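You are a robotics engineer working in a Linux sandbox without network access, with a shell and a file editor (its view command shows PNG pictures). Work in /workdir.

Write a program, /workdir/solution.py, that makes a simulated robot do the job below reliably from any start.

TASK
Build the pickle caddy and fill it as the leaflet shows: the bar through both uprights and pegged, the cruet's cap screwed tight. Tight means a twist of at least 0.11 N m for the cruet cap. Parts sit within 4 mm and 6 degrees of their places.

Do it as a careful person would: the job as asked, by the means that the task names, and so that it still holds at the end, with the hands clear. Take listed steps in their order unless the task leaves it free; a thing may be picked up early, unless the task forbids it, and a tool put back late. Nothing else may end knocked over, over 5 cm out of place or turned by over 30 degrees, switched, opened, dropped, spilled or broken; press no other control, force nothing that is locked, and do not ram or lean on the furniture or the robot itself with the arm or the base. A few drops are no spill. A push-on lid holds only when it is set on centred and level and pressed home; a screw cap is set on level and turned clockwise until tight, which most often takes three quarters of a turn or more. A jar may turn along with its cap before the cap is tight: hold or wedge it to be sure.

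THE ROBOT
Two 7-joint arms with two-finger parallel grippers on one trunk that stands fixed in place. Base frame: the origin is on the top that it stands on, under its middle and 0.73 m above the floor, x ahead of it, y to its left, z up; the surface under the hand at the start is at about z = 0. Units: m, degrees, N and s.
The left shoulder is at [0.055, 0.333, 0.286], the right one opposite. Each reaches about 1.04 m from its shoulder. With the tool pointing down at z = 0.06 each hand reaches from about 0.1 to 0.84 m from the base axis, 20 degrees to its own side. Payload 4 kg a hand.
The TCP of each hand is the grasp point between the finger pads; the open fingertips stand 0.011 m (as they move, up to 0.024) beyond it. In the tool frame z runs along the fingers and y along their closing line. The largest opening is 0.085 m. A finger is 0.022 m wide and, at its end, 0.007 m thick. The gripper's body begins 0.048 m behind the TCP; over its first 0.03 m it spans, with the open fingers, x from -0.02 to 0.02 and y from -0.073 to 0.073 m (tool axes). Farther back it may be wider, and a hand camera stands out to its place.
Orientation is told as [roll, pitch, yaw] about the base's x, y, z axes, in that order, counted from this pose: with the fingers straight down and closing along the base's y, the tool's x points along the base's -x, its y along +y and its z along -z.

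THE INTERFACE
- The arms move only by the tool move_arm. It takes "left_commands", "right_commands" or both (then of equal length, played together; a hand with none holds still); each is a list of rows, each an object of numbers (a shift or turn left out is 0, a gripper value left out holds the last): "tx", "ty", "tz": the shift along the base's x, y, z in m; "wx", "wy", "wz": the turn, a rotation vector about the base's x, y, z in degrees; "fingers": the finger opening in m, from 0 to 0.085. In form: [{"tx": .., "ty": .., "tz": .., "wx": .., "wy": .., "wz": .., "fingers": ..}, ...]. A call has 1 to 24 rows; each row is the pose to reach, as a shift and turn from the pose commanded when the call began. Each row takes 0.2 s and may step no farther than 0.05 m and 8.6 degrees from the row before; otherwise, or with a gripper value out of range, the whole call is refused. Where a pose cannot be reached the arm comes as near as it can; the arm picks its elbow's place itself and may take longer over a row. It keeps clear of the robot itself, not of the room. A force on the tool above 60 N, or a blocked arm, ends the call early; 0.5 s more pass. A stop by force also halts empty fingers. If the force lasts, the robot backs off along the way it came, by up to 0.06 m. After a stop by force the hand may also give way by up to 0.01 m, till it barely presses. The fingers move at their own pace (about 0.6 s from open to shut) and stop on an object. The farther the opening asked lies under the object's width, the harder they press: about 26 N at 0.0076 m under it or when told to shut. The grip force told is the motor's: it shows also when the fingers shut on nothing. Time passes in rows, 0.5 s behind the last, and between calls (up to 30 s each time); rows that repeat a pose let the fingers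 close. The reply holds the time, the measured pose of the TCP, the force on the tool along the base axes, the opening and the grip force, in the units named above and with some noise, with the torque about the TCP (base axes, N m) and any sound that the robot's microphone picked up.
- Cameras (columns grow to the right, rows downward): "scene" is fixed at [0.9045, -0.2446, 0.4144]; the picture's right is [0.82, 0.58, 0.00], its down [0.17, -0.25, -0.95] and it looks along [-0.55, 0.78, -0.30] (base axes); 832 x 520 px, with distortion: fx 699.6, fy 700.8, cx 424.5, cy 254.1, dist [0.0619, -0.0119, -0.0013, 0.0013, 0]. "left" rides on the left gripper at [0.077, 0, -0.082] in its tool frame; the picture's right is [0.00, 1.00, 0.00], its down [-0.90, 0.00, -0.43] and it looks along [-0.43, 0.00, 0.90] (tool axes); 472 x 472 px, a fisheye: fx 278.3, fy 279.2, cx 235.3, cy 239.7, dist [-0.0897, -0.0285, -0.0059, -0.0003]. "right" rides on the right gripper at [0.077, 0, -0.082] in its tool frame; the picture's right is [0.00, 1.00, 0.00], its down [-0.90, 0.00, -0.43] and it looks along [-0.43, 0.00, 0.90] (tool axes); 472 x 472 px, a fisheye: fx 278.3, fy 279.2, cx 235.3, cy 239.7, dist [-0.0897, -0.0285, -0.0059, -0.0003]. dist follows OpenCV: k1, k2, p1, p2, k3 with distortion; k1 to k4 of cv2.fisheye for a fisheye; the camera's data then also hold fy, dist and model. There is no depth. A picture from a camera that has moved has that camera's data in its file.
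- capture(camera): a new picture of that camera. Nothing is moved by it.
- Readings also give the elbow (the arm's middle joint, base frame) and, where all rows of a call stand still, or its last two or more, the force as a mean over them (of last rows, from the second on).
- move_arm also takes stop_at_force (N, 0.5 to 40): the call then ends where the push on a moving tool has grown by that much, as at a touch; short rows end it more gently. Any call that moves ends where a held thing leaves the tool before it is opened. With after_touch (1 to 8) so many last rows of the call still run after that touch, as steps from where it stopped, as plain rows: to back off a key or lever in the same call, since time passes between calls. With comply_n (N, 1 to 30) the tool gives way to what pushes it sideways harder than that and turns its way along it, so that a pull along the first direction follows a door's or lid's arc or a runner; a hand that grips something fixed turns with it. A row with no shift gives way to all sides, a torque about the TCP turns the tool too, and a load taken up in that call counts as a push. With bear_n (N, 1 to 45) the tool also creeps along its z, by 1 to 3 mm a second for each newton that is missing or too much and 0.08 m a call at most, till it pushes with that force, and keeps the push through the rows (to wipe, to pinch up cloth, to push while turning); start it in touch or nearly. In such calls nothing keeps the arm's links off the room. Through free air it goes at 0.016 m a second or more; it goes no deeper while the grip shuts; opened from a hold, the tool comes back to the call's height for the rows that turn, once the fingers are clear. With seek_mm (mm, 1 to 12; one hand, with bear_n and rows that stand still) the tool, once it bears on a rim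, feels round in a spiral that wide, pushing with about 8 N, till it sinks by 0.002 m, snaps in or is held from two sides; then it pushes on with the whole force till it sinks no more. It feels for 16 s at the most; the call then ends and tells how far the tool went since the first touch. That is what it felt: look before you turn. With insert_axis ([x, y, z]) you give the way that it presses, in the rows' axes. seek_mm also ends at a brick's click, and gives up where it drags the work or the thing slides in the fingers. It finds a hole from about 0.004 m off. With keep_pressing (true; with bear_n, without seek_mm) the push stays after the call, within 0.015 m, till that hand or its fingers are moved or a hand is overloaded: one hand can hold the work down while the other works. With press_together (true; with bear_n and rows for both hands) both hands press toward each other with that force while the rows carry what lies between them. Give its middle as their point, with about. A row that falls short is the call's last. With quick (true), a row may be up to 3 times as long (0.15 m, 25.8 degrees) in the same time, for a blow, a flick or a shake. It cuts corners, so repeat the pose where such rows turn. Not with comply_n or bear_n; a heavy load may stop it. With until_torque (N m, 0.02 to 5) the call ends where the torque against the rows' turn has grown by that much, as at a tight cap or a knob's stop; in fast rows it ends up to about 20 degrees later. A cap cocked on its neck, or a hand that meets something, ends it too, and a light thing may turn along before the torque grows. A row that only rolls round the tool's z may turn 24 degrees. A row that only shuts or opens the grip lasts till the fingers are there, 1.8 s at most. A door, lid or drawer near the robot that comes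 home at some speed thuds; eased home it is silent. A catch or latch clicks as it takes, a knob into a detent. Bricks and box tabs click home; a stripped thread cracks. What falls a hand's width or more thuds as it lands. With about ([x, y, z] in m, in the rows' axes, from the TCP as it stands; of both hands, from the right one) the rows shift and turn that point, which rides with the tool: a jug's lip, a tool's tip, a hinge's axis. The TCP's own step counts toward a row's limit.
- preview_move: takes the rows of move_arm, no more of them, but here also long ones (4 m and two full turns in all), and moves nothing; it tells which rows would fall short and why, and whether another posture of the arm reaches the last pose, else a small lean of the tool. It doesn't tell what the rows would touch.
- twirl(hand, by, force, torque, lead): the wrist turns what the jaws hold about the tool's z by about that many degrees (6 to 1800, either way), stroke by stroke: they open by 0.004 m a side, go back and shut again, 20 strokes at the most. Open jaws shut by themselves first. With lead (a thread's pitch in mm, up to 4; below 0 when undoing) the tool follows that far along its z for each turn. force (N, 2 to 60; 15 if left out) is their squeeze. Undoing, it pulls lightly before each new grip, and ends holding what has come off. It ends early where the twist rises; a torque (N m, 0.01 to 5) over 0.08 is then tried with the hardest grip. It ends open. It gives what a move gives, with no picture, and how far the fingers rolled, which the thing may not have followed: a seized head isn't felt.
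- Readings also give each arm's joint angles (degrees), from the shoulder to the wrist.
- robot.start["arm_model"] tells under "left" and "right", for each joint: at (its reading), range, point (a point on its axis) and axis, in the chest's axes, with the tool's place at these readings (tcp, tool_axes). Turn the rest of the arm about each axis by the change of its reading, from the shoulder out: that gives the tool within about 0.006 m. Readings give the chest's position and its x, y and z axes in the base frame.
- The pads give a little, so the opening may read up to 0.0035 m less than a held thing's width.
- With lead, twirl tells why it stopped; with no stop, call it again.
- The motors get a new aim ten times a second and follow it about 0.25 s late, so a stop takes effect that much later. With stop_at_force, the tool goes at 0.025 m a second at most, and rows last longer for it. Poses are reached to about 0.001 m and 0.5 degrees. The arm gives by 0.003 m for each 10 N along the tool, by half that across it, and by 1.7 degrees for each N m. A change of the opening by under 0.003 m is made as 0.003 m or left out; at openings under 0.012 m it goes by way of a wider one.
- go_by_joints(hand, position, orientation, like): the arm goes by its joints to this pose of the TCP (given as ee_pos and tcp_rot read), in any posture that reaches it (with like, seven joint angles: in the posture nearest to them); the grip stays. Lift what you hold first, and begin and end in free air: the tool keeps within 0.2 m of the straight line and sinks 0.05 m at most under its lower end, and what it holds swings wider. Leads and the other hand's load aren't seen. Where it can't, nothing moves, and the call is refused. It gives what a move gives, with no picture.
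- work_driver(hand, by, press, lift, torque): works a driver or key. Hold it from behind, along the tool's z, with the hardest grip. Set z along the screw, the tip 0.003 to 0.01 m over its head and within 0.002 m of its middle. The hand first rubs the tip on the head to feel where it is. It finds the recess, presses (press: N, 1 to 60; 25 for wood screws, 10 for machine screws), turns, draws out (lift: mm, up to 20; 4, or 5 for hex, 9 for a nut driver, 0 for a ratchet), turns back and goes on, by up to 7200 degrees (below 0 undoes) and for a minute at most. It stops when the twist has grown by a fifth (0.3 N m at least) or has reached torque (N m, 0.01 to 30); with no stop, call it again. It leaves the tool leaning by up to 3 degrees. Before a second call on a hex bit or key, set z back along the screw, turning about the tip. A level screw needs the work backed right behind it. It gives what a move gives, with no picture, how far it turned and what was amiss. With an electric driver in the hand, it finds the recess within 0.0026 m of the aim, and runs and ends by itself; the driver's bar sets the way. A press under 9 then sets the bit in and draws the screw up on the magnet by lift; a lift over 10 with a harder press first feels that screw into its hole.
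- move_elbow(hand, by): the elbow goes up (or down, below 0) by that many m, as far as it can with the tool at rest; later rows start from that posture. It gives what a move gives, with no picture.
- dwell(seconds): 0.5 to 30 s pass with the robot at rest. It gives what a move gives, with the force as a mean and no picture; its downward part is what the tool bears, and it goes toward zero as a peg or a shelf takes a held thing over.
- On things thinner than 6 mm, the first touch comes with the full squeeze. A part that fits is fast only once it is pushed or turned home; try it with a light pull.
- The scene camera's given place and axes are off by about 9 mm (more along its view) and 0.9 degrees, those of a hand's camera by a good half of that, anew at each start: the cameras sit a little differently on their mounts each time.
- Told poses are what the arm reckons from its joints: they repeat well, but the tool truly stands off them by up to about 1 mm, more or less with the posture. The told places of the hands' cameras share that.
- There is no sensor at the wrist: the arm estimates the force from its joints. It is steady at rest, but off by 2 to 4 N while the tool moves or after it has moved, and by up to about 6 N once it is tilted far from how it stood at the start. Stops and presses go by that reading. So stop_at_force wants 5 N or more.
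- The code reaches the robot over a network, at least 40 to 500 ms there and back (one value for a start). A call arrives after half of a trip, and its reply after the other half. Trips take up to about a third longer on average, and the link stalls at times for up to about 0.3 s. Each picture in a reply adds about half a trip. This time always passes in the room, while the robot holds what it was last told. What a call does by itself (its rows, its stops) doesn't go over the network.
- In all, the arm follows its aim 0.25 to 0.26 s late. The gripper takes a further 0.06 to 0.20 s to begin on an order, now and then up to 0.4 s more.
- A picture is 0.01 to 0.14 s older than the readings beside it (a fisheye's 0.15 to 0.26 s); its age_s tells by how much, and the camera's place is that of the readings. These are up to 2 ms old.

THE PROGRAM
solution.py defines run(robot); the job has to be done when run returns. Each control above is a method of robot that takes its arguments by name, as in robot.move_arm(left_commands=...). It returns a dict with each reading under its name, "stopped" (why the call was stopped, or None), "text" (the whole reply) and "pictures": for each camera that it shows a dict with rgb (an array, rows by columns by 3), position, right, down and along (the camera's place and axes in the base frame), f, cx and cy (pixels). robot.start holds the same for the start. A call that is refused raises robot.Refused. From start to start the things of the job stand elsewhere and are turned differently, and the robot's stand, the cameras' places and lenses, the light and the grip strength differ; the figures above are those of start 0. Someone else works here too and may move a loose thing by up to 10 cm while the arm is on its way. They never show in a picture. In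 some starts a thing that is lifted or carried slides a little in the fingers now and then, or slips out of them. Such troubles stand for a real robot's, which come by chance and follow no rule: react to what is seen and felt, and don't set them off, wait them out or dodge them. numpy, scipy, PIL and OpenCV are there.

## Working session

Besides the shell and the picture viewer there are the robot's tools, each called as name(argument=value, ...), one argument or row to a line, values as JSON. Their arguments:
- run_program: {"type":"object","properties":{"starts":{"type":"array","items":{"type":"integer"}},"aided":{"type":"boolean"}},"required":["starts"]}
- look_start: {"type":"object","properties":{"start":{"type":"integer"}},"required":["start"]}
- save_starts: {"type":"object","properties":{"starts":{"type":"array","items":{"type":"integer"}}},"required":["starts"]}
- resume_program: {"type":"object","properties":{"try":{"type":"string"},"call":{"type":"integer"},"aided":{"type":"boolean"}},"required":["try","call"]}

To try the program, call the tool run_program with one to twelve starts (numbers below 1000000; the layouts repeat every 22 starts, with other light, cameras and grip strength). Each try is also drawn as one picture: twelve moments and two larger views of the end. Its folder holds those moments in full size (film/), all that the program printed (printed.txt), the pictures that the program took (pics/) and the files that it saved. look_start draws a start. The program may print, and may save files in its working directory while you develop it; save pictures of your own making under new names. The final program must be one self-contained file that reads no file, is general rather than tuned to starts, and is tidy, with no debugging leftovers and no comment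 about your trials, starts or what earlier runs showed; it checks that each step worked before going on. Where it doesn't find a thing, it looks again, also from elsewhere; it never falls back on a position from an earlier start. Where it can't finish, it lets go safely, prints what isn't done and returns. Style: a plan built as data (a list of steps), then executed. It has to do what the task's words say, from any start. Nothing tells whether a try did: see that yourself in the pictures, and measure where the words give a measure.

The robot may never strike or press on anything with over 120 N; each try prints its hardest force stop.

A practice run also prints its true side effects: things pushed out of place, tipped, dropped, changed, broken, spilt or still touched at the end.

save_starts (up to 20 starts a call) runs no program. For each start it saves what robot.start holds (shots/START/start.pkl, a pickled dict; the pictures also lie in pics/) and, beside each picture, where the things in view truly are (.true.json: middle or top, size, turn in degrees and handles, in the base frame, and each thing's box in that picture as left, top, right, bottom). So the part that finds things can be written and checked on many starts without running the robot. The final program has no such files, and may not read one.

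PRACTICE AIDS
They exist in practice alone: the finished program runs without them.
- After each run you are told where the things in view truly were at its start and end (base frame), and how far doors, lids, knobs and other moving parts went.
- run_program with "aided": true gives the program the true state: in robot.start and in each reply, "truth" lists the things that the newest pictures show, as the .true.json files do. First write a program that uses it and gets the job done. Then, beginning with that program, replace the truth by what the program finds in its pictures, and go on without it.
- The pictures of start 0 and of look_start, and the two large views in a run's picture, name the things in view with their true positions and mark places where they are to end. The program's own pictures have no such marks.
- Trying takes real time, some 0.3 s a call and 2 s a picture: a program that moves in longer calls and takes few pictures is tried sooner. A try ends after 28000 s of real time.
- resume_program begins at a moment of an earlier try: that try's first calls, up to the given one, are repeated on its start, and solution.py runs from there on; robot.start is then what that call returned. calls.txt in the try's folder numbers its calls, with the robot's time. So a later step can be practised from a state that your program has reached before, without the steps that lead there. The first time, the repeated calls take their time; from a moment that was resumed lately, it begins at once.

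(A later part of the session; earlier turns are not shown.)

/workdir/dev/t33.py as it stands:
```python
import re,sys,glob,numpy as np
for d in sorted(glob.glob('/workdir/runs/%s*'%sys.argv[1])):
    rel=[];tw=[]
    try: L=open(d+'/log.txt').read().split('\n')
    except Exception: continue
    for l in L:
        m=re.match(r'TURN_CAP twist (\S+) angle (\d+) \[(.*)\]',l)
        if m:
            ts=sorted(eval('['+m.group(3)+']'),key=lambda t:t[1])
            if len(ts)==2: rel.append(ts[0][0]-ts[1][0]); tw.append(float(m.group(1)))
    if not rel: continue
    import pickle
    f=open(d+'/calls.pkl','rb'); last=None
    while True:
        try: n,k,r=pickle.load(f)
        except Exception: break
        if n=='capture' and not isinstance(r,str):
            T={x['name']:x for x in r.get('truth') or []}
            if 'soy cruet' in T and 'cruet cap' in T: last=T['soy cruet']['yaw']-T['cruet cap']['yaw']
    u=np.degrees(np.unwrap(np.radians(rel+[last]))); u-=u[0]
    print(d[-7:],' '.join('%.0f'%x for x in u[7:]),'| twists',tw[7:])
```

```bash
cd /workdir; cat src/60_work.py
```

```text
# ---------------------------------------------------------------- looking, taking and leaving

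WORK_AREA = np.array([[0.03, 0.06], [0.68, 1.24]])
SURVEY = [frame((x, y, z), tool_axes(yaw * DEG, lean * DEG * X)) for x, y, z, yaw, lean in (
    (0.30, 0.85, 0.28, -10, 0), (0.33, 0.62, 0.28, -20, 0), (0.33, 0.40, 0.28, -90, 0),
    (0.34, 0.22, 0.28, -110, 0), (0.37, 0.40, 0.28, -180, 0), (0.36, 0.64, 0.28, -180, 0),
    (0.34, 0.86, 0.28, -180, 0), (0.28, 0.95, 0.26, -260, 15))]
SEARCH_ORDER = ("upright 1", "upright 2", "bar", "shaker", "cruet", "blue lid", "blue crock", "white crock",
                "white lid", "cap", "peg 1", "peg 2")
GLIMPSED, SEEN, WELL_SEEN = 0.2, 0.42, 0.62
HELPER_PARKED = frame((0.40, 0.22, 0.33), tool_axes(0))
HELPER_POSTURE = [18, 7, 0, 95, 0, 78, 162]
CRAMPED, HELPER_REACH = 0.135, 0.79


def overlooks(point):
    """Tool poses from which the camera looks down on the point from three sides."""
    turns = [tool_axes(heading(point - SHOULDER) - np.pi + roll * DEG) for roll in (-110, -5, 100)]
    return [frame(point - 0.05 * axes[:, 0] + 0.22 * Z, axes) for axes in turns]


class Worker(Hand):
    """The left hand with its camera, what it knows of the room, and the right hand as its helper."""

    def __init__(self, robot):
        super().__init__(robot, "left")
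        self.robot, self.mount, self.helper = robot, Mount(), Hand(robot, "right")
        self.things = {"table": Thing("table", TABLE, pose=frame(2 * X)),
                       "column": Thing("column", COLUMN, pose=frame(SHOULDER * (1, 1, 0))),
                       "right column": Thing("column", COLUMN, pose=frame(SHOULDER * (1, -1, 0)))}
        self.strays, self.failed_takes = set(), []

    @property
    def base(self):
        return self.things["base"]

    def note_seat(self, thing):
        """Remembers where the thing sits on the base, so that it moves along with the base."""
        self.seats[thing.name] = inverse(self.base.pose) @ thing.pose

    def note_rack(self, thing):
        """Remembers the rack that the thing stands in, if it does."""
        if thing.solid in RACKS and tilt_of(thing.pose) < 10 * DEG and thing.pose[2, 3] < BOARD_TOP + 3 * MM:
            place = frame((*thing.pose[:2, 3], BOARD_TOP), turn(heading(thing.pose[:3, 0]) * Z))
            self.things[f"rack of {thing.name}"] = Thing("rack", RACKS[thing.solid], pose=place)

    # ---- looking

    def look(self):
        """Takes a picture, and notes which loose parts it does not show where they were."""
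        self.arm.rest()
        self.follow()
        picture = self.robot.capture(camera="left")["pictures"]["left"]
        view = View(picture, self.arm.pose, self.arm.opening, self.mount)
        loose = [thing for thing in self.others(self.load) if thing.name in set(SEARCH_ORDER) - set(self.seats)]
        self.strays.update(thing.name for thing in loose if missing(thing, view, self.others(thing)))
        return view

    def look_from(self, tools):
        views = []
        for tool in tools:
            self.travel(tool)
            views.append(self.look())
        return views

    def look_at(self, thing):
        return self.look_from(viewpoints(thing, self.others(thing), self.arm.opening, self.arm.pose))

    def area(self, around=None, reach=140 * MM):
        """The part of the table that is worth searching, all of it or about a point."""
        area = np.minimum(WORK_AREA, (self.things["table"].pose[0, 3], np.inf))
        return area if around is None else np.clip(around[:2] + [[-reach], [reach]], *area)

    def find(self, thing, views, enough, count=3):
        """Searches the table for the thing and keeps its pose if it fits well enough."""
        results = search(thing, views, self.others(thing), self.area(), count)
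        if not results or results[0][0] < enough:
            return False
        thing.pose = results[0][1]
        self.things[thing.name] = thing
        return True

    def learn_mount(self, base, views):
        """Fits the base and the camera's mount together, from several first guesses at the mount."""
        def trial(x, y):
            seen, self.mount.offset = base.at(base.pose), frame((x * MM, y * MM, 0))
            score = fit(seen, views, at_rest(seen), (), (14, 10, 7, 5, 3, 2, 2), self.mount)
            return score, seen.pose, self.mount.offset

        _, base.pose, self.mount.offset = best(trial(x, y) for x in (0, -8, 8) for y in (0, -8, 8))

    def survey(self):
        """Looks over the table, learns how the camera sits, and finds the board and the parts."""
        self.helper.move(HELPER_PARKED)
        self.arm.set_opening(WIDE_OPEN)
        views = self.look_from(SURVEY)
        board, base = Thing("board", BOARD, "black"), Thing("base", *PARTS["base"])
        if not all(self.find(thing, views, 0.05, 1) for thing in (board, base)):
            raise Trouble("the board and the base are not to be seen")
        close = self.look_from(overlooks(base.centre))
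        self.learn_mount(base, close)
        base.pose = match(base, close, [board])[1]
        views += close
        board.pose = match(board, views, [base])[1]
        self.things["table"].pose = frame(table_edge(views, board) * X)
        self.things["leaflet"] = Thing("leaflet", LEAFLET_STAND, pose=leaflet_pose(views, board))
        for name in SEARCH_ORDER:
            self.find(Thing(name, *PARTS[name]), views, GLIMPSED)
        for solid in RACKS:  # of two like parts, each goes to the end of the base that is nearer to it
            twins = [thing for thing in self.things.values() if thing.solid is solid]
            poses = sorted((twin.pose for twin in twins), key=lambda pose: local(base.pose, pose[:3, 3])[0])
            for twin, pose in zip(twins, poses):
                twin.pose = pose
                self.note_rack(twin)
        fit(base, views, at_rest(base), self.others(base), (4, 3, 2, 2), self.mount)

    def locate(self, thing, views):
        """Fits the thing in close views: where it was believed to be, or else nearby."""
        def likelier(plain, odd):
            """An odd pose has to differ from a plain one, and to fit much better."""
            skin = thing.solid.skin
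            apart = norm(carry(aligned(thing.at(plain[1]), odd[1]), skin) - carry(plain[1], skin)).max()
            return odd if apart > 2.5 * MM and odd[0] > max(plain[0] + 0.15, SEEN) else plain

        def distance(pose):
            return norm(thing.at(pose).centre - thing.centre)

        others, loose = self.others(thing), thing.at(thing.pose)
        loose_score = fit(loose, views, Belief(thing.pose, (4, 4, 4), (6, 6, 6)), others)
        loose_score -= 0.25 * wrong_marks(loose, views, others)
        score, pose = likelier(match(thing, views, others), (loose_score, loose.pose))
        if score < WELL_SEEN:
            results = [(score, pose)] + search(thing, views, others, self.area(thing.centre), 2, True)
            if norm(thing.centre - self.base.centre) < 0.25:
                results += search_base(thing, views, others, self.base)
            score, pose = max(results, key=lambda found: found[0] - 0.7 * distance(found[1]))
        if score < WELL_SEEN:
            score, pose = likelier((score, pose), tumbled(thing.at(pose), views, others))
        if score >= GLIMPSED:
            thing.pose = pose
        return score

    def likely_poses(self, thing):
        """Where to look for the thing: where it is believed to be, then where a search of the whole table points."""
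        if thing.pose is not None:
            yield thing.pose
        self.travel(SURVEY[0], WIDE_OPEN)
        views, others = self.look_from(SURVEY), self.others(thing)
        results = search(thing, views, others, self.area(), 5)
        if thing.solid is PEG and "bar" in self.seats:
            results.append(search_bar(thing, views, others, self.things["bar"]))
        yield from (pose for score, pose in sorted(results, key=lambda result: -result[0])[:3] if score >= GLIMPSED)

    def inspect(self, name):
        """Finds a part from close by; gives the views."""
        thing = self.things.get(name) or Thing(name, *PARTS[name])
        for pose in self.likely_poses(thing):
            thing.pose, self.things[name] = pose, thing
            for _ in range(2):
                believed, views = thing.centre, self.look_at(thing)
                if views and self.locate(thing, views) >= SEEN and norm(thing.centre - believed) < 40 * MM:
                    self.strays.discard(name)
                    return views
        raise Trouble(f"the {name} is not to be seen")

    def find_strays(self):
        """Looks for the parts that have left their places, so that the hand keeps clear of them."""
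        for name in sorted(self.strays - set(self.seats)):
            thing = self.things[name]
            views = self.look_at(thing)
            if views:
                self.locate(thing, views)
        self.strays.clear()

    def see_base(self, views):
        """Fits the base anew, and with it all that has been put into it; tells whether it was seen."""
        base, others = self.base, self.others(self.base)

        def trial(shift, yaw):
            thing = base.at(shifted(turned(base.pose, turn(yaw * DEG * Z), base.centre), shift))
            return fit(thing, views, at_rest(thing), others, (7, 4, 2.5, 2)), thing.pose

        score, pose = trial(0, 0)
        if score < 0.72:
            nearby = [trial(8 * MM * level(way), yaw) for way in spread(0, 2 * np.pi, 61 * DEG) for yaw in (-3, 3)]
            nearby += [trial(way * along * MM * base.pose[:3, 0], 0) for along in range(8, 48, 7) for way in (-1, 1)]
            score, pose = best([(score, pose)] + nearby)
        if score >= 0.45:
            self.move_base(pose)
        return score >= 0.45

    def move_base(self, pose):
        self.base.pose = pose
        for name, seat in self.seats.items():
            if self.things[name] is not self.load:
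                self.things[name].pose = pose @ seat

    def find_base(self):
        """Rises and looks down on the base, searching round about if it has gone; gives the views."""
        base = self.base
        self.move(shifted(self.arm.pose, max(0.24 - self.arm.pose[2, 3], 0) * Z), 25 * MM)
        views = self.look_from(overlooks(base.centre))
        if not self.see_base(views):
            others = [other for other in self.others(base) if other.name not in self.seats]
            for _, pose in search(base, views, others, self.area(base.centre, 250 * MM), 1):
                self.move_base(aligned(base, pose))
            if not self.see_base(views):
                raise Trouble("the base is not to be seen")
        return views

    def look_at_base(self):
        """A view that shows the base: from where the hand is, or else from above."""
        view = self.look()
        return view if self.see_base([view]) else self.find_base()[-1]

    def see_load(self, view):
        """Fits the load in the fingers; tells whether it was seen there. If not, it is taken to hang far down."""
        load, others, closing = self.load, self.others(self.load), view.tool[:3, 1]
        taken, across = view.tool @ self.as_taken, unit(np.cross(closing, Z))
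        pinch = carry(taken, np.multiply(self.grip.point, MM))
        axes = np.column_stack([across, closing, np.cross(across, closing)])

        def trial(slide, swung):
            thing = load.at(shifted(turned(taken, turn(swung * DEG * closing), pinch), -slide * MM * Z))
            swings = swung or (slide and load.solid is BAR)
            shifts, turns = (0.03, 1, 3) if slide else (1, 1, 0.03), (0.03, 3 if swings else 0.03, 0.1)
            belief = Belief(thing.pose, shifts, turns, axes, pinch)
            return fit(thing, [view], belief, others, (5, 3, 2, 2)) - 0.1 * bool(slide) - 0.2 * bool(swung), thing.pose

        results = [trial(0, 0)]
        if best(results)[0] < 0.6:
            results += [trial(slide, 0) for slide in (3, 7, 11, 15, 19, 24)]
        if best(results)[0] < 0.35:
            results += [trial(slide, swung) for slide in (0, 4, 10) for swung in (-6, 6, -14, 14)]
        score, pose = best(results)
        seen = score > 0.25 or load.solid.round
        load.pose = pose if seen else shifted(taken, -35 * MM * Z)
        self.in_hand = inverse(view.tool) @ load.pose
        return seen

    def check_load(self, view):
        if not self.see_load(view):
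            raise Trouble(f"the {self.load.name} hangs askew in the fingers")

    # ---- taking and leaving

    def take(self, thing, hold, views):
        """Grips the thing as the hold says, after a last look from just above it."""
        on_thing, others, seen = inverse(thing.pose) @ hold.take, self.others(thing), thing.at(thing.pose)
        self.failed_takes.append(hold.take)
        self.travel(backed(hold.take, APPROACH), hold.grip.opening)
        view = self.look()
        score = fit(seen, [view], at_rest(thing), others)
        if score < 0.25 or norm(np.cross(seen.centre - thing.centre, unit(view.eye - thing.centre))) > 3 * MM:
            self.failed_takes.pop()
            raise Trouble(f"the {thing.name} is no longer where it was")
        fit(thing, views + [view], at_rest(thing), others, (3, 2, 2))
        self.note_rack(thing)
        self.come_down(thing, thing.pose @ on_thing)
        self.close_on(thing, hold.grip)
        self.failed_takes.pop()

    def free_spots(self, thing, reach):
        """Spots on the board, within that reach of the right shoulder, with room for the thing; the handiest first."""
        board, half_width, offers = self.things["board"], min(thing.solid.high[:2].max(), 40 * MM), []
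        others = [other for other in self.others(thing) if other.solid not in (BOARD, TABLE)]
        for x, y in itertools.product(spread(-0.12, 0.11, 20 * MM), spread(-0.33, 0.33, 20 * MM)):
            spot = carry(board.pose, np.array([x, y, BOARD_TOP]))
            room = gaps(spot + np.outer((15, 50, 100), Z) * MM, others, 0.1).min() - half_width
            cost = strain(frame(spot + 50 * MM * Z, tool_axes(heading(spot - SHOULDER) - np.pi)))
            if room > 15 * MM and cost < np.inf and norm(spot[:2] - SHOULDER[:2] * (1, -1)) < reach:
                offers.append((2 * cost - 30 * min(room, 60 * MM) + 2 * norm(spot - thing.centre), spot))
        spots, (count, spacing) = [], (16, 35 * MM) if thing.solid is UPRIGHT else (5, 70 * MM)
        for _, spot in sorted(offers, key=lambda offer: offer[0]):
            if len(spots) < count and all(norm(spot - other) > spacing for other in spots):
                spots.append(spot)
        return spots

    def better_rests(self, thing, reach=np.inf):
        """Poses on the board from which the thing is easier to take, the best kind first."""
        solid, spots = thing.solid, self.free_spots(thing, reach)
        if solid.round:
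            leaning = [[turn(tilt * DEG * level(way * DEG)) for way in range(45, 360, 90)] for tilt in (25, 38, 45)]
            lying = [swing(Z, level(way * DEG)) for way in (-135, -90, 180, -45, 135, 0)]
            kinds = [[np.eye(3)], *leaning, lying] if solid in (LID, CAP) else [[np.eye(3)], lying]
        else:
            face = thing.pose[:3, 2 if solid is BAR else 0]
            flat = swing(face, np.copysign(1, face[2]) * Z) @ thing.pose[:3, :3]
            kinds = [[turn(yaw * Z) @ flat for yaw in np.radians([90, -90, 180, 0, 45, -45, 135, -135])]]
        board = self.things["board"]
        others = [other for other in self.others(thing) if other.solid not in (BOARD, TABLE)]
        for rotations, spot in itertools.product(kinds, spots):
            for pose in settled(solid, np.array(rotations), spot, [board]):
                if gaps(carry(pose, solid.skin), others).min() > 12 * MM:
                    yield pose

    def put_down(self, goal):
        self.see_load(self.look())
        super().put_down(goal)

    def get_help(self, thing, shallower=0.0):
        """Has the right hand bring the thing into the open, with grips so much (mm) shallower; tells if it could."""
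        helper = self.helper
        helper.things = {name: other.at(mirrored(other.pose)) for name, other in self.things.items()}
        twin = helper.things[thing.name]
        goals = map(mirrored, self.better_rests(thing, HELPER_REACH))
        grips = [replace(grip, depth=grip.depth - shallower) for grip in GRIPS[thing.solid]]
        hold = find_hold(twin, goals, helper.others(twin), grips, self.failed_takes)
        if not hold:
            return False
        self.travel(SURVEY[0])
        helper.arm.take_posture(HELPER_PARKED, HELPER_POSTURE)
        self.failed_takes.append(hold.take)
        del helper.things["column"]  # it cannot be passed over, and the robot keeps the hand off it anyway
        try:
            helper.travel(backed(hold.take, APPROACH), hold.grip.opening)
            helper.arm.raise_elbow()
            helper.come_down(twin, hold.take)
            helper.close_on(twin, hold.grip)
            helper.carry_to(shifted(hold.leave, 25 * MM * Z))
            helper.put_down(hold.goal)
            self.failed_takes.pop()
        finally:
            helper.withdraw()
            helper.travel(HELPER_PARKED)
            thing.pose = mirrored(twin.pose)
        return True

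    def drag(self, thing):
        """Bears on the thing with the shut fingers and drags it into the open; tells if it could."""
        found = find_drag(thing, self.others(thing))
        if not found:
            return False
        tool, shift = found
        self.travel(backed(tool, APPROACH), SHUT)
        self.come_down(thing, backed(tool, 8 * MM))
        self.move(shifted(tool, -4 * MM * Z), 2 * MM, stop_at_force=TOUCH)
        self.press(TOUCH, [self.arm.pose] * 2 + line(self.arm.pose, shifted(self.arm.pose, shift), 2.5 * MM))
        self.move(backed(self.arm.pose, APPROACH), 15 * MM)
        thing.pose = shifted(thing.pose, shift)
        return True

    def set_right(self, thing, views, leads_on):
        """Takes a thing that lies awkwardly and sets it down in a pose that leads on, or at least in another."""
        def differs(pose):
            shift, angle = thing.at(pose).centre - thing.centre, angle_between(pose[:3, 2], thing.pose[:3, 2])
            return norm(shift) > 60 * MM or angle > 60 * DEG

        cramped = norm((thing.centre - SHOULDER)[:2]) < CRAMPED
        if cramped and len(self.failed_takes) < 2 and self.get_help(thing):
            return
        rests = list(self.better_rests(thing))
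        goals = itertools.chain(filter(leads_on, rests), filter(differs, rests))
        hold = find_hold(thing, goals, self.others(thing), GRIPS[thing.solid], self.failed_takes)
        if hold:
            self.take(thing, hold, views)
            self.carry_to(shifted(hold.leave, 25 * MM * Z))
            self.put_down(hold.goal)
        elif not (self.get_help(thing) or self.get_help(thing, 2.5) or self.drag(thing)):
            raise Trouble(f"the {thing.name} cannot be reached")

    def fetch(self, thing, views, goal, above):
        """Brings the part to that height above the goal. A round part is first stood up."""
        grips = GRIPS[thing.solid]

        def leads_on(pose):
            if thing.solid in (LID, CAP) or (thing.solid.round and tilt_of(pose) < DEG):
                return True
            target = frame((*thing.at(pose).centre[:2], BOARD_TOP)) if thing.solid.round else goal
            return find_hold(thing.at(pose), [target], self.others(thing), grips)

        for _ in range(4):
            hold, others = None, self.others(thing)
            if not thing.solid.round:
                hold = find_hold(thing, [goal], others, grips, self.failed_takes)
            elif tilt_of(thing.pose) < 2 * DEG:
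                hold = find_hold(thing, [goal], others, grips[:1], self.failed_takes, 0 if thing.solid is CAP else 20)
            if hold:
                self.take(thing, hold, views)
                self.carry_to(shifted(hold.leave, above * Z))
                return
            self.set_right(thing, views, leads_on)
            views = self.inspect(thing.name)
        raise Trouble(f"the {thing.name} could not be set right")
```

```bash
cd /workdir; cat src/70_steps.py
```

```text
# ---------------------------------------------------------------- putting a part into its seat

HOVER = 8 * MM
NUDGES = np.array([(0, 0), (0, 0), (1.7, 0), (-1.7, 0), (0, 1.7), (0, -1.7), (3.4, 0), (-3.4, 0)]) * MM


@dataclass
class Step:
    """What is done with a part: its place (mm) on another part, how deep (mm) that lies, and the push home (N)."""
    action: callable
    part: str
    on: str
    place: tuple
    depth: float = 0.0
    push: float = 0.0

    def seat(self, worker):
        return worker.things[self.on].pose @ frame(np.multiply(self.place, MM))


def see_bar(worker, views, lengthwise):
    """Fits the bar, which lies loose in the windows and may have slid so far (mm) along them."""
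    bar = worker.things["bar"]
    belief = Belief(bar.pose, (lengthwise, 1, 0.01), (0.01, 0.01, 0.3), bar.pose[:3, :3])
    fit(bar, views, belief, worker.others(bar), (5, 3, 2, 2))
    worker.note_seat(bar)


def aim(worker, step):
    """After a fresh look: the tool's pose that has the load in its seat."""
    view = worker.look_at_base() if step.on in PARTS else worker.look()
    worker.check_load(view)
    if step.on == "bar":
        see_bar(worker, [view], 0.01)  # the peg hides the end of the bar, so only its sides tell
    return worker.tool_for(step.seat(worker))


def insert(worker, step):
    """Lowers the load into its seat; where it lands on the rim, it tries again a little to the side."""
    depth = step.depth * MM
    for ahead, aside in NUDGES:
        for _ in range(2):
            goal = aim(worker, step)
            offset = worker.arm.pose[:3, 3] - goal[:3, 3]
            if norm(offset[:2]) < 6 * MM and offset[2] > depth + 2 * MM:
                break
            worker.travel(shifted(goal, (depth + HOVER) * Z))
        goal = shifted(goal, ahead * np.cross(Z, goal[:3, 1]) + aside * goal[:3, 1])
        worker.move(shifted(goal, (depth + 3 * MM) * Z), 5 * MM, stop_at_force=TOUCH + 2)
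        worker.move(shifted(goal, -2 * MM * Z), 2 * MM, stop_at_force=TOUCH)
        deep_enough = max((depth - worker.slide) / 2, 3 * MM)
        if deep_enough < worker.arm.pose[2, 3] - goal[2, 3] < depth - 3 * MM:
            worker.move(shifted(goal, -2 * MM * Z), 2 * MM, stop_at_force=TOUCH)
        if worker.arm.pose[2, 3] - goal[2, 3] < deep_enough:
            return
        worker.move(shifted(goal, (depth + HOVER) * Z), 10 * MM)
    raise Trouble(f"the {step.part} did not go into its seat")


def lies_at(thing, pose):
    """Whether the thing is at the pose, or a little deeper, as a cap is that has been turned."""
    seated = thing.at(aligned(thing, pose))
    offset, angle = thing.centre - seated.centre, gap_between(seated.pose, thing.pose)[1]
    return norm(offset[:2]) < 3 * MM and -9 * MM < offset[2] < 3 * MM and angle < 5 * DEG


def is_seated(worker, step, views):
    """Whether the views show the part in its seat."""
    thing = worker.things[step.part]
    thing.pose = aligned(thing, step.seat(worker))
    seen = thing.at(thing.pose)
    score = fit(seen, views, Belief(thing.pose, (0.5, 0.5, 0.5), (0.5, 0.5, 0.5)), worker.others(thing))
    return score >= 0.33 and lies_at(seen, thing.pose)


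def check_seat(worker, step):
    """Makes sure that the part is in its seat; in doubt it looks from other sides."""
    thing = worker.things[step.part]
    worker.seats.pop(step.part, None)
    if not (is_seated(worker, step, [worker.look_at_base()]) or is_seated(worker, step, worker.look_at(thing))):
        raise Trouble(f"the {thing.name} does not sit in its seat")
    worker.note_seat(thing)


def bring(worker, step, views):
    worker.fetch(worker.things[step.part], views, step.seat(worker), step.depth * MM + SAG)
    insert(worker, step)
    if step.push:
        worker.press(step.push, [worker.arm.pose] * 4)
    worker.ease_off()
    worker.let_go()


def stand_in_rack(worker, thing, rack, views):
    """Stands a part that has fallen over in its rack again. A peg's is square, so the handier way round will do."""
    def ways_in(pose):
        rests = itertools.islice(worker.better_rests(thing), 12)
        return sum(bool(find_hold(thing.at(rest), [pose], worker.others(thing), GRIPS[PEG])) for rest in rests)

    if thing.solid is PEG:
        pose = worker.things[rack].pose
        worker.things[rack].pose = max((pose, pose @ frame(rotation=turn(90 * DEG * Z))), key=ways_in)
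    bring(worker, Step(bring, thing.name, rack, (0, 0, 0), depth=16), views)


def put_in(worker, step):
    """Puts the part into its seat."""
    views, rack = worker.inspect(step.part), f"rack of {step.part}"
    thing = worker.things[step.part]
    if lies_at(thing, step.seat(worker)):
        worker.note_seat(thing)
        return
    if rack in worker.things and tilt_of(thing.pose) > 45 * DEG:
        stand_in_rack(worker, thing, rack, views)
        views = worker.inspect(step.part)
    bring(worker, step, views)
    check_seat(worker, step)


# ---------------------------------------------------------------- screwing the cap on

THREAD_LENGTH, THREAD_PITCH = 6.5 * MM, 3 * MM
CAP_GRIP = Grip((0, 0, 9), 5, 32)
TIGHT = 0.125
PAD_HOLD = 0.6  # the push, as a share of the squeeze, that the pads pass on without sliding
WEDGES = np.radians([8, 8, 8, 8, 12, 12, 12, 12])


def wedged(worker, tool, wedge):
    """The pose of a tool that holds the cap, once it has leant the cruet outward in its well by that angle."""
    return turned(tool, turn(-wedge * worker.base.pose[:3, 0]), worker.things["cruet"].pose[:3, 3] + 9 * MM * Z)


def free_stroke(worker, cap_pose):
    """The tool's pose on the cap from which it can turn farthest clockwise, and how far."""
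    def cost_of(tool):
        return strain(tool) if gaps(hand_points(tool, 42 * MM), others).min() > 3 * MM else np.inf

    others = [thing for thing in worker.things.values() if thing.name not in ("cap", "cruet")]
    step, tools = 5, [frame(cap_pose[:3, 3]) @ CAP_GRIP.tool(-spin, 0) for spin in range(0, 360, 5)]
    costs = [max(cost_of(tool), cost_of(wedged(worker, tool, WEDGES.max()))) for tool in tools]
    offers = [(np.roll(costs, -first)[:count + 1].max() - count / 2, first, count)
              for first in range(len(tools)) for count in range(6, 19)]
    cost, first, count = min(offers)
    if cost == np.inf:
        raise Trouble("there is no room to turn the cap")
    return tools[first], count * step * DEG


def turn_cap(worker, start, angle, push, wedge=0.0):
    """One stroke: takes the cap, bears on it and turns it clockwise; gives the twist that it bore at the end.

    Bearing down keeps the cruet from turning along, and leaning it by the wedge jams it in its well.
    """
    arm, cap = worker.arm, worker.things["cap"]

    def grasp():
        return frame(carry(cap.pose, CAP_GRIP.tool(0, 0)[:3, 3]), start[:3, :3])

    worker.move(grasp(), 10 * MM)
    if not worker.see_base([worker.look()]):
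        worker.find_base()
        worker.travel(backed(grasp(), 35 * MM))
    worker.move(grasp(), 10 * MM)
    worker.close_on(cap, CAP_GRIP)
    worker.note_seat(cap)
    if wedge:
        push = float(np.clip(PAD_HOLD * arm.squeeze, push, 2 * push))
    worker.move(shifted(wedged(worker, arm.pose, wedge), -0.3 * MM * push * Z))
    worker.press(push, [arm.pose] * 2 + line(arm.pose, arm.pose @ frame(rotation=turn(angle * Z))))
    loaded = arm.torque[2]
    worker.ease_off()
    twist = loaded - arm.torque[2]
    if wedge:
        worker.move(wedged(worker, arm.pose, -wedge))
    worker.let_go(0)
    return twist


def right_cruet(worker, step):
    """Takes the cruet, which leans in its well, by its cap and stands it straight."""
    views, cap = worker.inspect(step.part), worker.things[step.part]
    seated, foot = cap.at(aligned(cap, step.seat(worker))), worker.things[step.on].pose[:3, 3]
    off_neck = abs(norm(cap.centre - foot) - norm(seated.centre - foot))
    if off_neck > 8 * MM or angle_between(cap.centre - foot, Z) > 30 * DEG:
        raise Trouble("the cap is no longer on the cruet")
    worker.note_seat(seated)
    hold = find_hold(cap, [seated.pose], worker.others(cap), [CAP_GRIP], worker.failed_takes)
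    if not hold:
        raise Trouble("the cruet leans where it cannot be reached")
    worker.take(cap, hold, views)
    worker.note_seat(seated)
    worker.move(turned(worker.arm.pose, swing(cap.centre - foot, Z), foot), 3 * MM)
    worker.press(9, [worker.arm.pose] * 4)
    worker.ease_off()
    worker.let_go()


def check_cap(worker, step):
    try:
        check_seat(worker, step)
    except Trouble:
        right_cruet(worker, step)
        check_seat(worker, step)


def screw_on(worker, step):
    """Sets the cap on, runs it down its thread, and tightens it till three strokes have met the full twist."""
    def risen(rise):
        return replace(step, place=np.add(step.place, max(rise, 0) / MM * Z))

    def note_cap(rise):
        worker.things[step.part].pose = risen(rise).seat(worker)
        worker.note_seat(worker.things[step.part])

    def known_rise():
        return (worker.base.pose @ worker.seats[step.part] - step.seat(worker))[2, 3]

    if step.part in worker.seats:
        check_cap(worker, risen(known_rise()))
    else:
        put_in(worker, replace(risen(THREAD_LENGTH), push=TOUCH))
    rise, twists = known_rise(), []
    start, angle = free_stroke(worker, step.seat(worker))
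    worker.travel(backed(start, 40 * MM), 42 * MM)
    while rise > 0.7 * MM:
        turn_cap(worker, start, angle, 9)
        rise -= THREAD_PITCH * angle / (2 * np.pi)
        note_cap(rise)
    for wedge in WEDGES:
        twists.append(turn_cap(worker, start, min(angle, 45 * DEG), step.push, wedge))
        note_cap(0)
        if sum(twist >= TIGHT for twist in twists) == 3:
            break
    worker.move(backed(worker.arm.pose, APPROACH), 15 * MM)
    check_cap(worker, step)
    if max(twists) < TIGHT:
        print("not done: the cap is screwed down, but was not felt to be tight")


# ---------------------------------------------------------------- threading the bar

BAR_END, OUTER_FACE, INNER_FACE = 125 * MM, 93 * MM, 83 * MM
BALANCED = BAR_END - SLOT_X * MM
BAR_GRIP = Grip((24, 0, 0), 5, 16, (180,))
HALF_TURN = frame(rotation=turn(np.pi * Z))
WINDOW_NUDGES = np.array([(0, 0), (0, 0), (0, 2.5), (0, -2.5), (2, 0), (-2, 0), (0, 5), (2, 2.5), (-2, 2.5)]) * MM


def window_line(worker, direction):
    """The pose midway between the two windows whose x runs through them, about in that direction."""
    middle = worker.base.pose @ frame((6 + WINDOW_Z) * MM * Z)
    return middle if middle[:3, 0] @ direction > 0 else middle @ HALF_TURN


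def bar_with_tip_at(worker, direction, tip):
    return window_line(worker, direction) @ frame((tip - BAR_END) * X)


def tip_place(worker, direction):
    """How far along the line of the windows the bar's leading end is."""
    return local(window_line(worker, direction), worker.things["bar"].centre)[0] + BAR_END


def see_sag(worker, view):
    """Fits the held bar with leeway to have sunk and tipped a little in the fingers."""
    bar = worker.load
    pinch = carry(bar.pose, np.multiply(worker.grip.point, MM))
    belief = Belief(bar.pose, (1, 1, 1.5), (0.03, 1.5, 0.1), bar.pose[:3, :3], pinch)
    fit(bar, [view], belief, worker.others(bar), (5, 3, 2, 2))
    worker.in_hand = inverse(view.tool) @ bar.pose


def enter_window(worker, direction, face):
    """Pushes the bar's tip into the window in that face; where it butts, it looks closer and tries a little off."""
    for butted, (aside, up) in enumerate(WINDOW_NUDGES):
        view = worker.look()
        worker.see_base([view])
        worker.check_load(view)
        if butted:
            see_sag(worker, view)
        pivot = window_line(worker, direction) @ frame((face - 2 * SLOT_X * MM) * X)
        nudge = swing(pivot[:3, 0], pivot[:3, :3] @ (2 * SLOT_X * MM, aside, up))
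        bars = [bar_with_tip_at(worker, direction, face + depth * MM) for depth in (-6, -3, 16)]
        before, near, within = (worker.tool_for(turned(bar, nudge, pivot[:3, 3])) for bar in bars)
        worker.move(before, 10 * MM)
        worker.move(near)
        worker.move(within, 2 * MM, stop_at_force=6)
        worker.see_base([worker.look()])
        if tip_place(worker, direction) > face + 12.5 * MM:
            worker.note_seat(worker.load)
            return True
        worker.move(shifted(worker.arm.pose, -14 * MM * pivot[:3, 0]), 4 * MM)
    return False


def slide_bar(worker, direction, tip):
    """Slides the bar along the windows till its tip is there."""
    for _ in range(3):
        goal = worker.tool_for(bar_with_tip_at(worker, direction, tip))
        worker.move(goal, 5 * MM, stop_at_force=9)
        worker.see_base([worker.look()])
        if abs(tip_place(worker, direction) - tip) < 1.2 * MM:
            return


def rest_bar(worker):
    """Leaves the bar lying on the sills."""
    bar = worker.load
    worker.move(shifted(worker.arm.pose, -0.5 * MM * Z))
    worker.note_seat(bar)
    worker.let_go()


def ways_to_thread(worker, pose):
    """The ways to bring the bar from that pose to a window: the hold, the bar's pose for it and the direction."""
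    bar, ways = worker.things["bar"], []
    others = worker.others(bar)
    for lying, direction in itertools.product((pose, pose @ HALF_TURN), np.outer((1, -1), worker.base.pose[:3, 0])):
        entry = bar_with_tip_at(worker, direction, -OUTER_FACE - 8 * MM)
        room = gaps(carry(entry @ frame(-10 * MM * X), BAR.skin), others).min()
        hold = room > 8 * MM and find_hold(bar.at(lying), [entry], others, [BAR_GRIP], worker.failed_takes, 32)
        if hold and strain(shifted(hold.leave, 135 * MM * direction)) < np.inf:
            ways.append((hold, lying, direction))
    return sorted(ways, key=lambda way: way[0].cost)


def start_bar(worker):
    """Takes the bar from the table and pushes it through the first window till it balances there."""
    for _ in range(3):
        views, bar = worker.inspect("bar"), worker.things["bar"]
        ways = ways_to_thread(worker, bar.pose)
        if ways:
            break
        worker.set_right(bar, views, lambda pose: ways_to_thread(worker, pose))
    else:
        raise Trouble("there is no way to bring the bar to a window")
    hold, bar.pose, direction = ways[0]
    worker.take(bar, hold, views)
    worker.carry_to(hold.leave)
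    worker.look_at_base()
    worker.travel(worker.tool_for(bar_with_tip_at(worker, direction, -OUTER_FACE - 8 * MM)))
    if not enter_window(worker, direction, -OUTER_FACE):
        raise Trouble("the bar does not go into the first window")
    slide_bar(worker, direction, BALANCED)
    rest_bar(worker)


def find_resting_bar(worker):
    """Fits the bar in the windows, where it may have tipped either way and slid along; gives the views."""
    bar = worker.things["bar"]
    views = worker.look_at(bar)
    worker.see_base(views)
    windows, others = aligned(bar, window_line(worker, X)), worker.others(bar)

    def trial(slid, pitch):
        along, leeway = local(windows, bar.centre)[0] + slid * MM, 2 if pitch else 0.01
        sill, resting = carry(windows, np.sign(along) * SLOT_X * MM * X), windows @ frame((along, 0, -0.5 * MM))
        seen = bar.at(turned(resting, turn(pitch * DEG * resting[:3, 1]), sill))
        belief = Belief(seen.pose, (3, 0.2, 0.01), (0.01, leeway, 3), seen.pose[:3, :3], sill)
        score = fit(seen, views, belief, others, (9, 6, 4, 2.5, 2))
        return score - 0.03 * leeway - 0.1 * bool(slid) - 0.15 * wrong_marks(seen, views, others), seen.pose

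    score, pose = best(trial(slid, pitch) for slid in range(-42, 43, 7) for pitch in (0, -5, 5))
    if score < 0.35:
        del worker.seats["bar"]
        raise Trouble("the bar is no longer in the window")
    bar.pose = pose
    worker.note_seat(bar)
    return views


def centre_bar(worker, views):
    """Takes the bar between the uprights and slides it on through the second window to the middle."""
    bar = worker.things["bar"]
    direction = worker.base.centre - bar.centre
    direction, goal = window_line(worker, direction)[:3, 0], aligned(bar, window_line(worker, direction))
    along = local(bar.pose, (bar.centre + goal[:3, 3]) / 2)[0] / MM
    grips = [Grip((along, 0, 0), 5, 16, (0,)), Grip((-along, 0, 0), 5, 16, (180,))]
    hold = find_hold(bar, [goal], worker.others(bar), grips, worker.failed_takes, 20)
    if not hold:
        raise Trouble("the bar cannot be reached between the uprights")
    worker.take(bar, hold, views)
    worker.note_seat(bar)
    through = tip_place(worker, direction) > OUTER_FACE
    if not through:
        worker.move(worker.tool_for(bar_with_tip_at(worker, direction, tip_place(worker, direction))), 3 * MM)
        slide_bar(worker, direction, INNER_FACE - 8 * MM)
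        through = enter_window(worker, direction, INNER_FACE)
    slide_bar(worker, direction, BAR_END if through else BALANCED)
    rest_bar(worker)


def thread_bar(worker, step):
    if step.part not in worker.seats:
        start_bar(worker)
    for _ in range(5):
        views, bar, seat = find_resting_bar(worker), worker.things[step.part], step.seat(worker)
        if norm(bar.centre - seat[:3, 3]) < 2 * MM:
            bar.pose = aligned(bar.at(seat), bar.pose)
            worker.note_seat(bar)
            return
        centre_bar(worker, views)
    raise Trouble("the bar does not come to the middle")


def put_peg_in(worker, step):
    """Looks closely at the end of the bar, which has to stand out far enough, and puts the peg into the hole there."""
    for _ in range(3):
        views = worker.look_at(Thing("peg", PEG, pose=step.seat(worker)))
        worker.see_base(views)
        see_bar(worker, views, 3)
        if abs(worker.seats["bar"][0, 3]) < 2.8 * MM:
            break
        centre_bar(worker, views)
    put_in(worker, step)


# ---------------------------------------------------------------- the job, in the leaflet's order

PLAN = [
    Step(put_in, "upright 1", "base", (-SLOT_X, 0, 6), depth=18, push=14),
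    Step(put_in, "upright 2", "base", (SLOT_X, 0, 6), depth=18, push=14),
    Step(put_in, "white crock", "base", (*WELLS["white crock"][:2], 6), depth=18, push=10),
    Step(put_in, "blue crock", "base", (*WELLS["blue crock"][:2], 6), depth=18, push=10),
    Step(put_in, "white lid", "white crock", (0, 0, 46), depth=6, push=30),
    Step(put_in, "blue lid", "blue crock", (0, 0, 46), depth=6, push=30),
    Step(put_in, "cruet", "base", (*WELLS["cruet"][:2], 6), depth=18, push=10),
    Step(screw_on, "cap", "cruet", (0, 0, 62), depth=5.5, push=13),
    Step(put_in, "shaker", "base", (*WELLS["shaker"][:2], 6), depth=18, push=10),
    Step(thread_bar, "bar", "base", (0, 0, 130)),
    Step(put_peg_in, "peg 1", "bar", (-PEG_X, 0, -14), depth=22),
    Step(put_peg_in, "peg 2", "bar", (PEG_X, 0, -14), depth=22),
]


def carry_out(worker, step, tries=8):
    """Does one step, starting it afresh after a trouble; tells whether it is done."""
    worker.failed_takes.clear()
    for attempt in range(tries):
        try:
            if attempt:
                worker.recover()
            worker.find_strays()
            step.action(worker, step)
            return True
        except (Trouble, worker.robot.Refused) as trouble:
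            print(f"{step.part}: {trouble}")
    return False


def review(worker):
    """Looks the caddy over; gives the steps whose parts have left their seats. A part vouches for what it sits on."""
    views, undone, vouched = worker.find_base(), [], {step.on for step in PLAN}
    for step in (step for step in PLAN if step.part not in vouched):
        if not (is_seated(worker, step, views) or is_seated(worker, step, worker.look_at(worker.things[step.part]))):
            del worker.seats[step.part]
            undone.append(step)
    return undone


def run(robot):
    worker, to_do = Worker(robot), list(PLAN)
    try:
        worker.survey()
        for _ in range(2):
            while to_do and carry_out(worker, to_do[0]):
                to_do.pop(0)
            if to_do:
                break
            to_do = review(worker)
            if not to_do:
                break
    except (Trouble, robot.Refused) as trouble:
        print(trouble)
    worker.withdraw()
    print("not done: " + ", ".join(step.part for step in to_do) if to_do else "the caddy is built and filled")
```

resume_program(
  try="043_start138",
  call=444,
  aided=true,
)

```text
start 138: the program ran to its end; ended at 876 s after 159 calls; force stops 0; side effects: none; picture: runs/045_start138/film.png
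truly, at the start (base frame, m): caddy base middle [0.406, 0.684, 0.024], turned 1.0 degrees; white pickle crock middle [0.355, 0.441, 0.038], turned 5.0 degrees; blue pickle crock middle [0.33, 0.852, 0.038], turned -83.0 degrees; soy cruet middle [0.402, 0.306, 0.049], turned -98.0 degrees; chilli shaker middle [0.4, 1.076, 0.017], turned 3.0 degrees; caddy upright middle [0.445, 0.449, 0.085], turned 91.0 degrees; locking peg middle [0.477, 0.359, 0.038], turned 91.0 degrees; caddy upright middle [0.439, 0.848, 0.085], turned 91.0 degrees; locking peg middle [0.467, 0.939, 0.038], turned 91.0 degrees; carrying bar middle [0.272, 0.565, 0.02], turned -88.0 degrees; white crock lid middle [0.306, 0.267, 0.019], turned 141.0 degrees; blue crock lid middle [0.192, 0.964, 0.019], turned 62.0 degrees; cruet cap middle [0.212, 0.388, 0.02], turned 99.0 degrees; teal t-shirt middle [0.328, -0.09, 0.022], its own corners (two of the hem, then the upper outer ends) [[0.379, -0.067, 0.003], [0.324, -0.096, 0.002], [0.296, -0.028, 0.001], [0.372, -0.205, 0.002]], the middle of its top edge [0.283, -0.125, 0.002], 22% lying open; black board middle [0.372, 0.647, 0.015], turned 91.0 degrees; pickle caddy leaflet middle [0.102, 0.649, 0.133], turned 91.0 degrees
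truly, at the end (base frame, m): caddy base middle [0.407, 0.686, 0.024], turned 1.0 degrees; white pickle crock middle [0.372, 0.651, 0.044], turned -3.0 degrees; blue pickle crock middle [0.444, 0.652, 0.044], turned -117.0 degrees; soy cruet middle [0.37, 0.722, 0.055], turned 7.0 degrees; chilli shaker middle [0.444, 0.723, 0.058], turned 53.0 degrees; caddy upright middle [0.319, 0.685, 0.091], turned 1.0 degrees; locking peg middle [0.477, 0.359, 0.038], turned 91.0 degrees; caddy upright middle [0.495, 0.688, 0.091], turned 1.0 degrees; locking peg middle [0.467, 0.939, 0.038], turned 91.0 degrees; carrying bar middle [0.272, 0.565, 0.02], turned -88.0 degrees; white crock lid middle [0.372, 0.652, 0.077], turned -123.0 degrees; blue crock lid middle [0.444, 0.652, 0.077], turned 40.0 degrees; cruet cap middle [0.37, 0.722, 0.094], turned -77.0 degrees; black board middle [0.372, 0.647, 0.015], turned 91.0 degrees; teal t-shirt middle [0.328, -0.09, 0.022], its own corners (two of the hem, then the upper outer ends) [[0.379, -0.067, 0.003], [0.324, -0.096, 0.002], [0.296, -0.028, 0.001], [0.372, -0.205, 0.002]], the middle of its top edge [0.283, -0.125, 0.002], 22% lying open; folded yellow t-shirt middle [0.385, -0.395, 0.031], turned 91.0 degrees
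```

```bash
cd /workdir; grep -nE "TROUBLE|IS_SEATED|STEP|DONE|FAILED|TURN_CAP|Trace" runs/045_start138/log.txt | cut -c1-260; cat runs/045_start138/printed.txt | tail; export OMP_NUM_THREADS=1 OPENBLAS_NUM_THREADS=1; python3 dev/t33.py 045 2>&1 | tail -5
```

```text
1:==== STEP cap call 0 t643
6:IS_SEATED False cap (371.1 720.6 94.0) T0.0 err(12.1 4.6 -3.0) trueT11 sc(11) cpu0
13:IS_SEATED False cap (371.1 720.6 94.0) T0.0 err(12.1 4.6 -3.0) trueT11 sc(12) cpu0
14:!!!! TROUBLE the cap does not sit in its seat
40:IS_SEATED True cap (370.9 720.6 94.0) T0.0 err(-0.1 -0.4 0.0) trueT0 sc(73) cpu0
55:TURN_CAP twist 0.160 angle 45 [(161.0, 0.055, 0), (76.0, 0.094, 0)] sc(78) cpu0
69:TURN_CAP twist 0.230 angle 45 [(125.0, 0.055, 0), (40.0, 0.094, 0)] sc(78) cpu0
82:TURN_CAP twist 0.120 angle 45 [(96.0, 0.055, 0), (11.0, 0.094, 0)] sc(77) cpu0
96:TURN_CAP twist 0.110 angle 45 [(65.0, 0.055, 0), (-19.0, 0.094, 0)] sc(77) cpu0
109:TURN_CAP twist 0.160 angle 45 [(34.0, 0.055, 0), (-51.0, 0.094, 0)] sc(77) cpu0
114:IS_SEATED True cap (371.3 721.1 94.0) T0.0 err(1.3 -0.9 0.0) trueT0 sc(76) cpu0
115:==== DONE cap t747
116:==== STEP shaker call 91 t747
201:IS_SEATED True shaker (442.9 722.0 58.0) T0.0 err(-1.1 -1.0 -0.0) trueT0 sc(69) cpu0
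202:==== DONE shaker t873
tart138  | twists []
```

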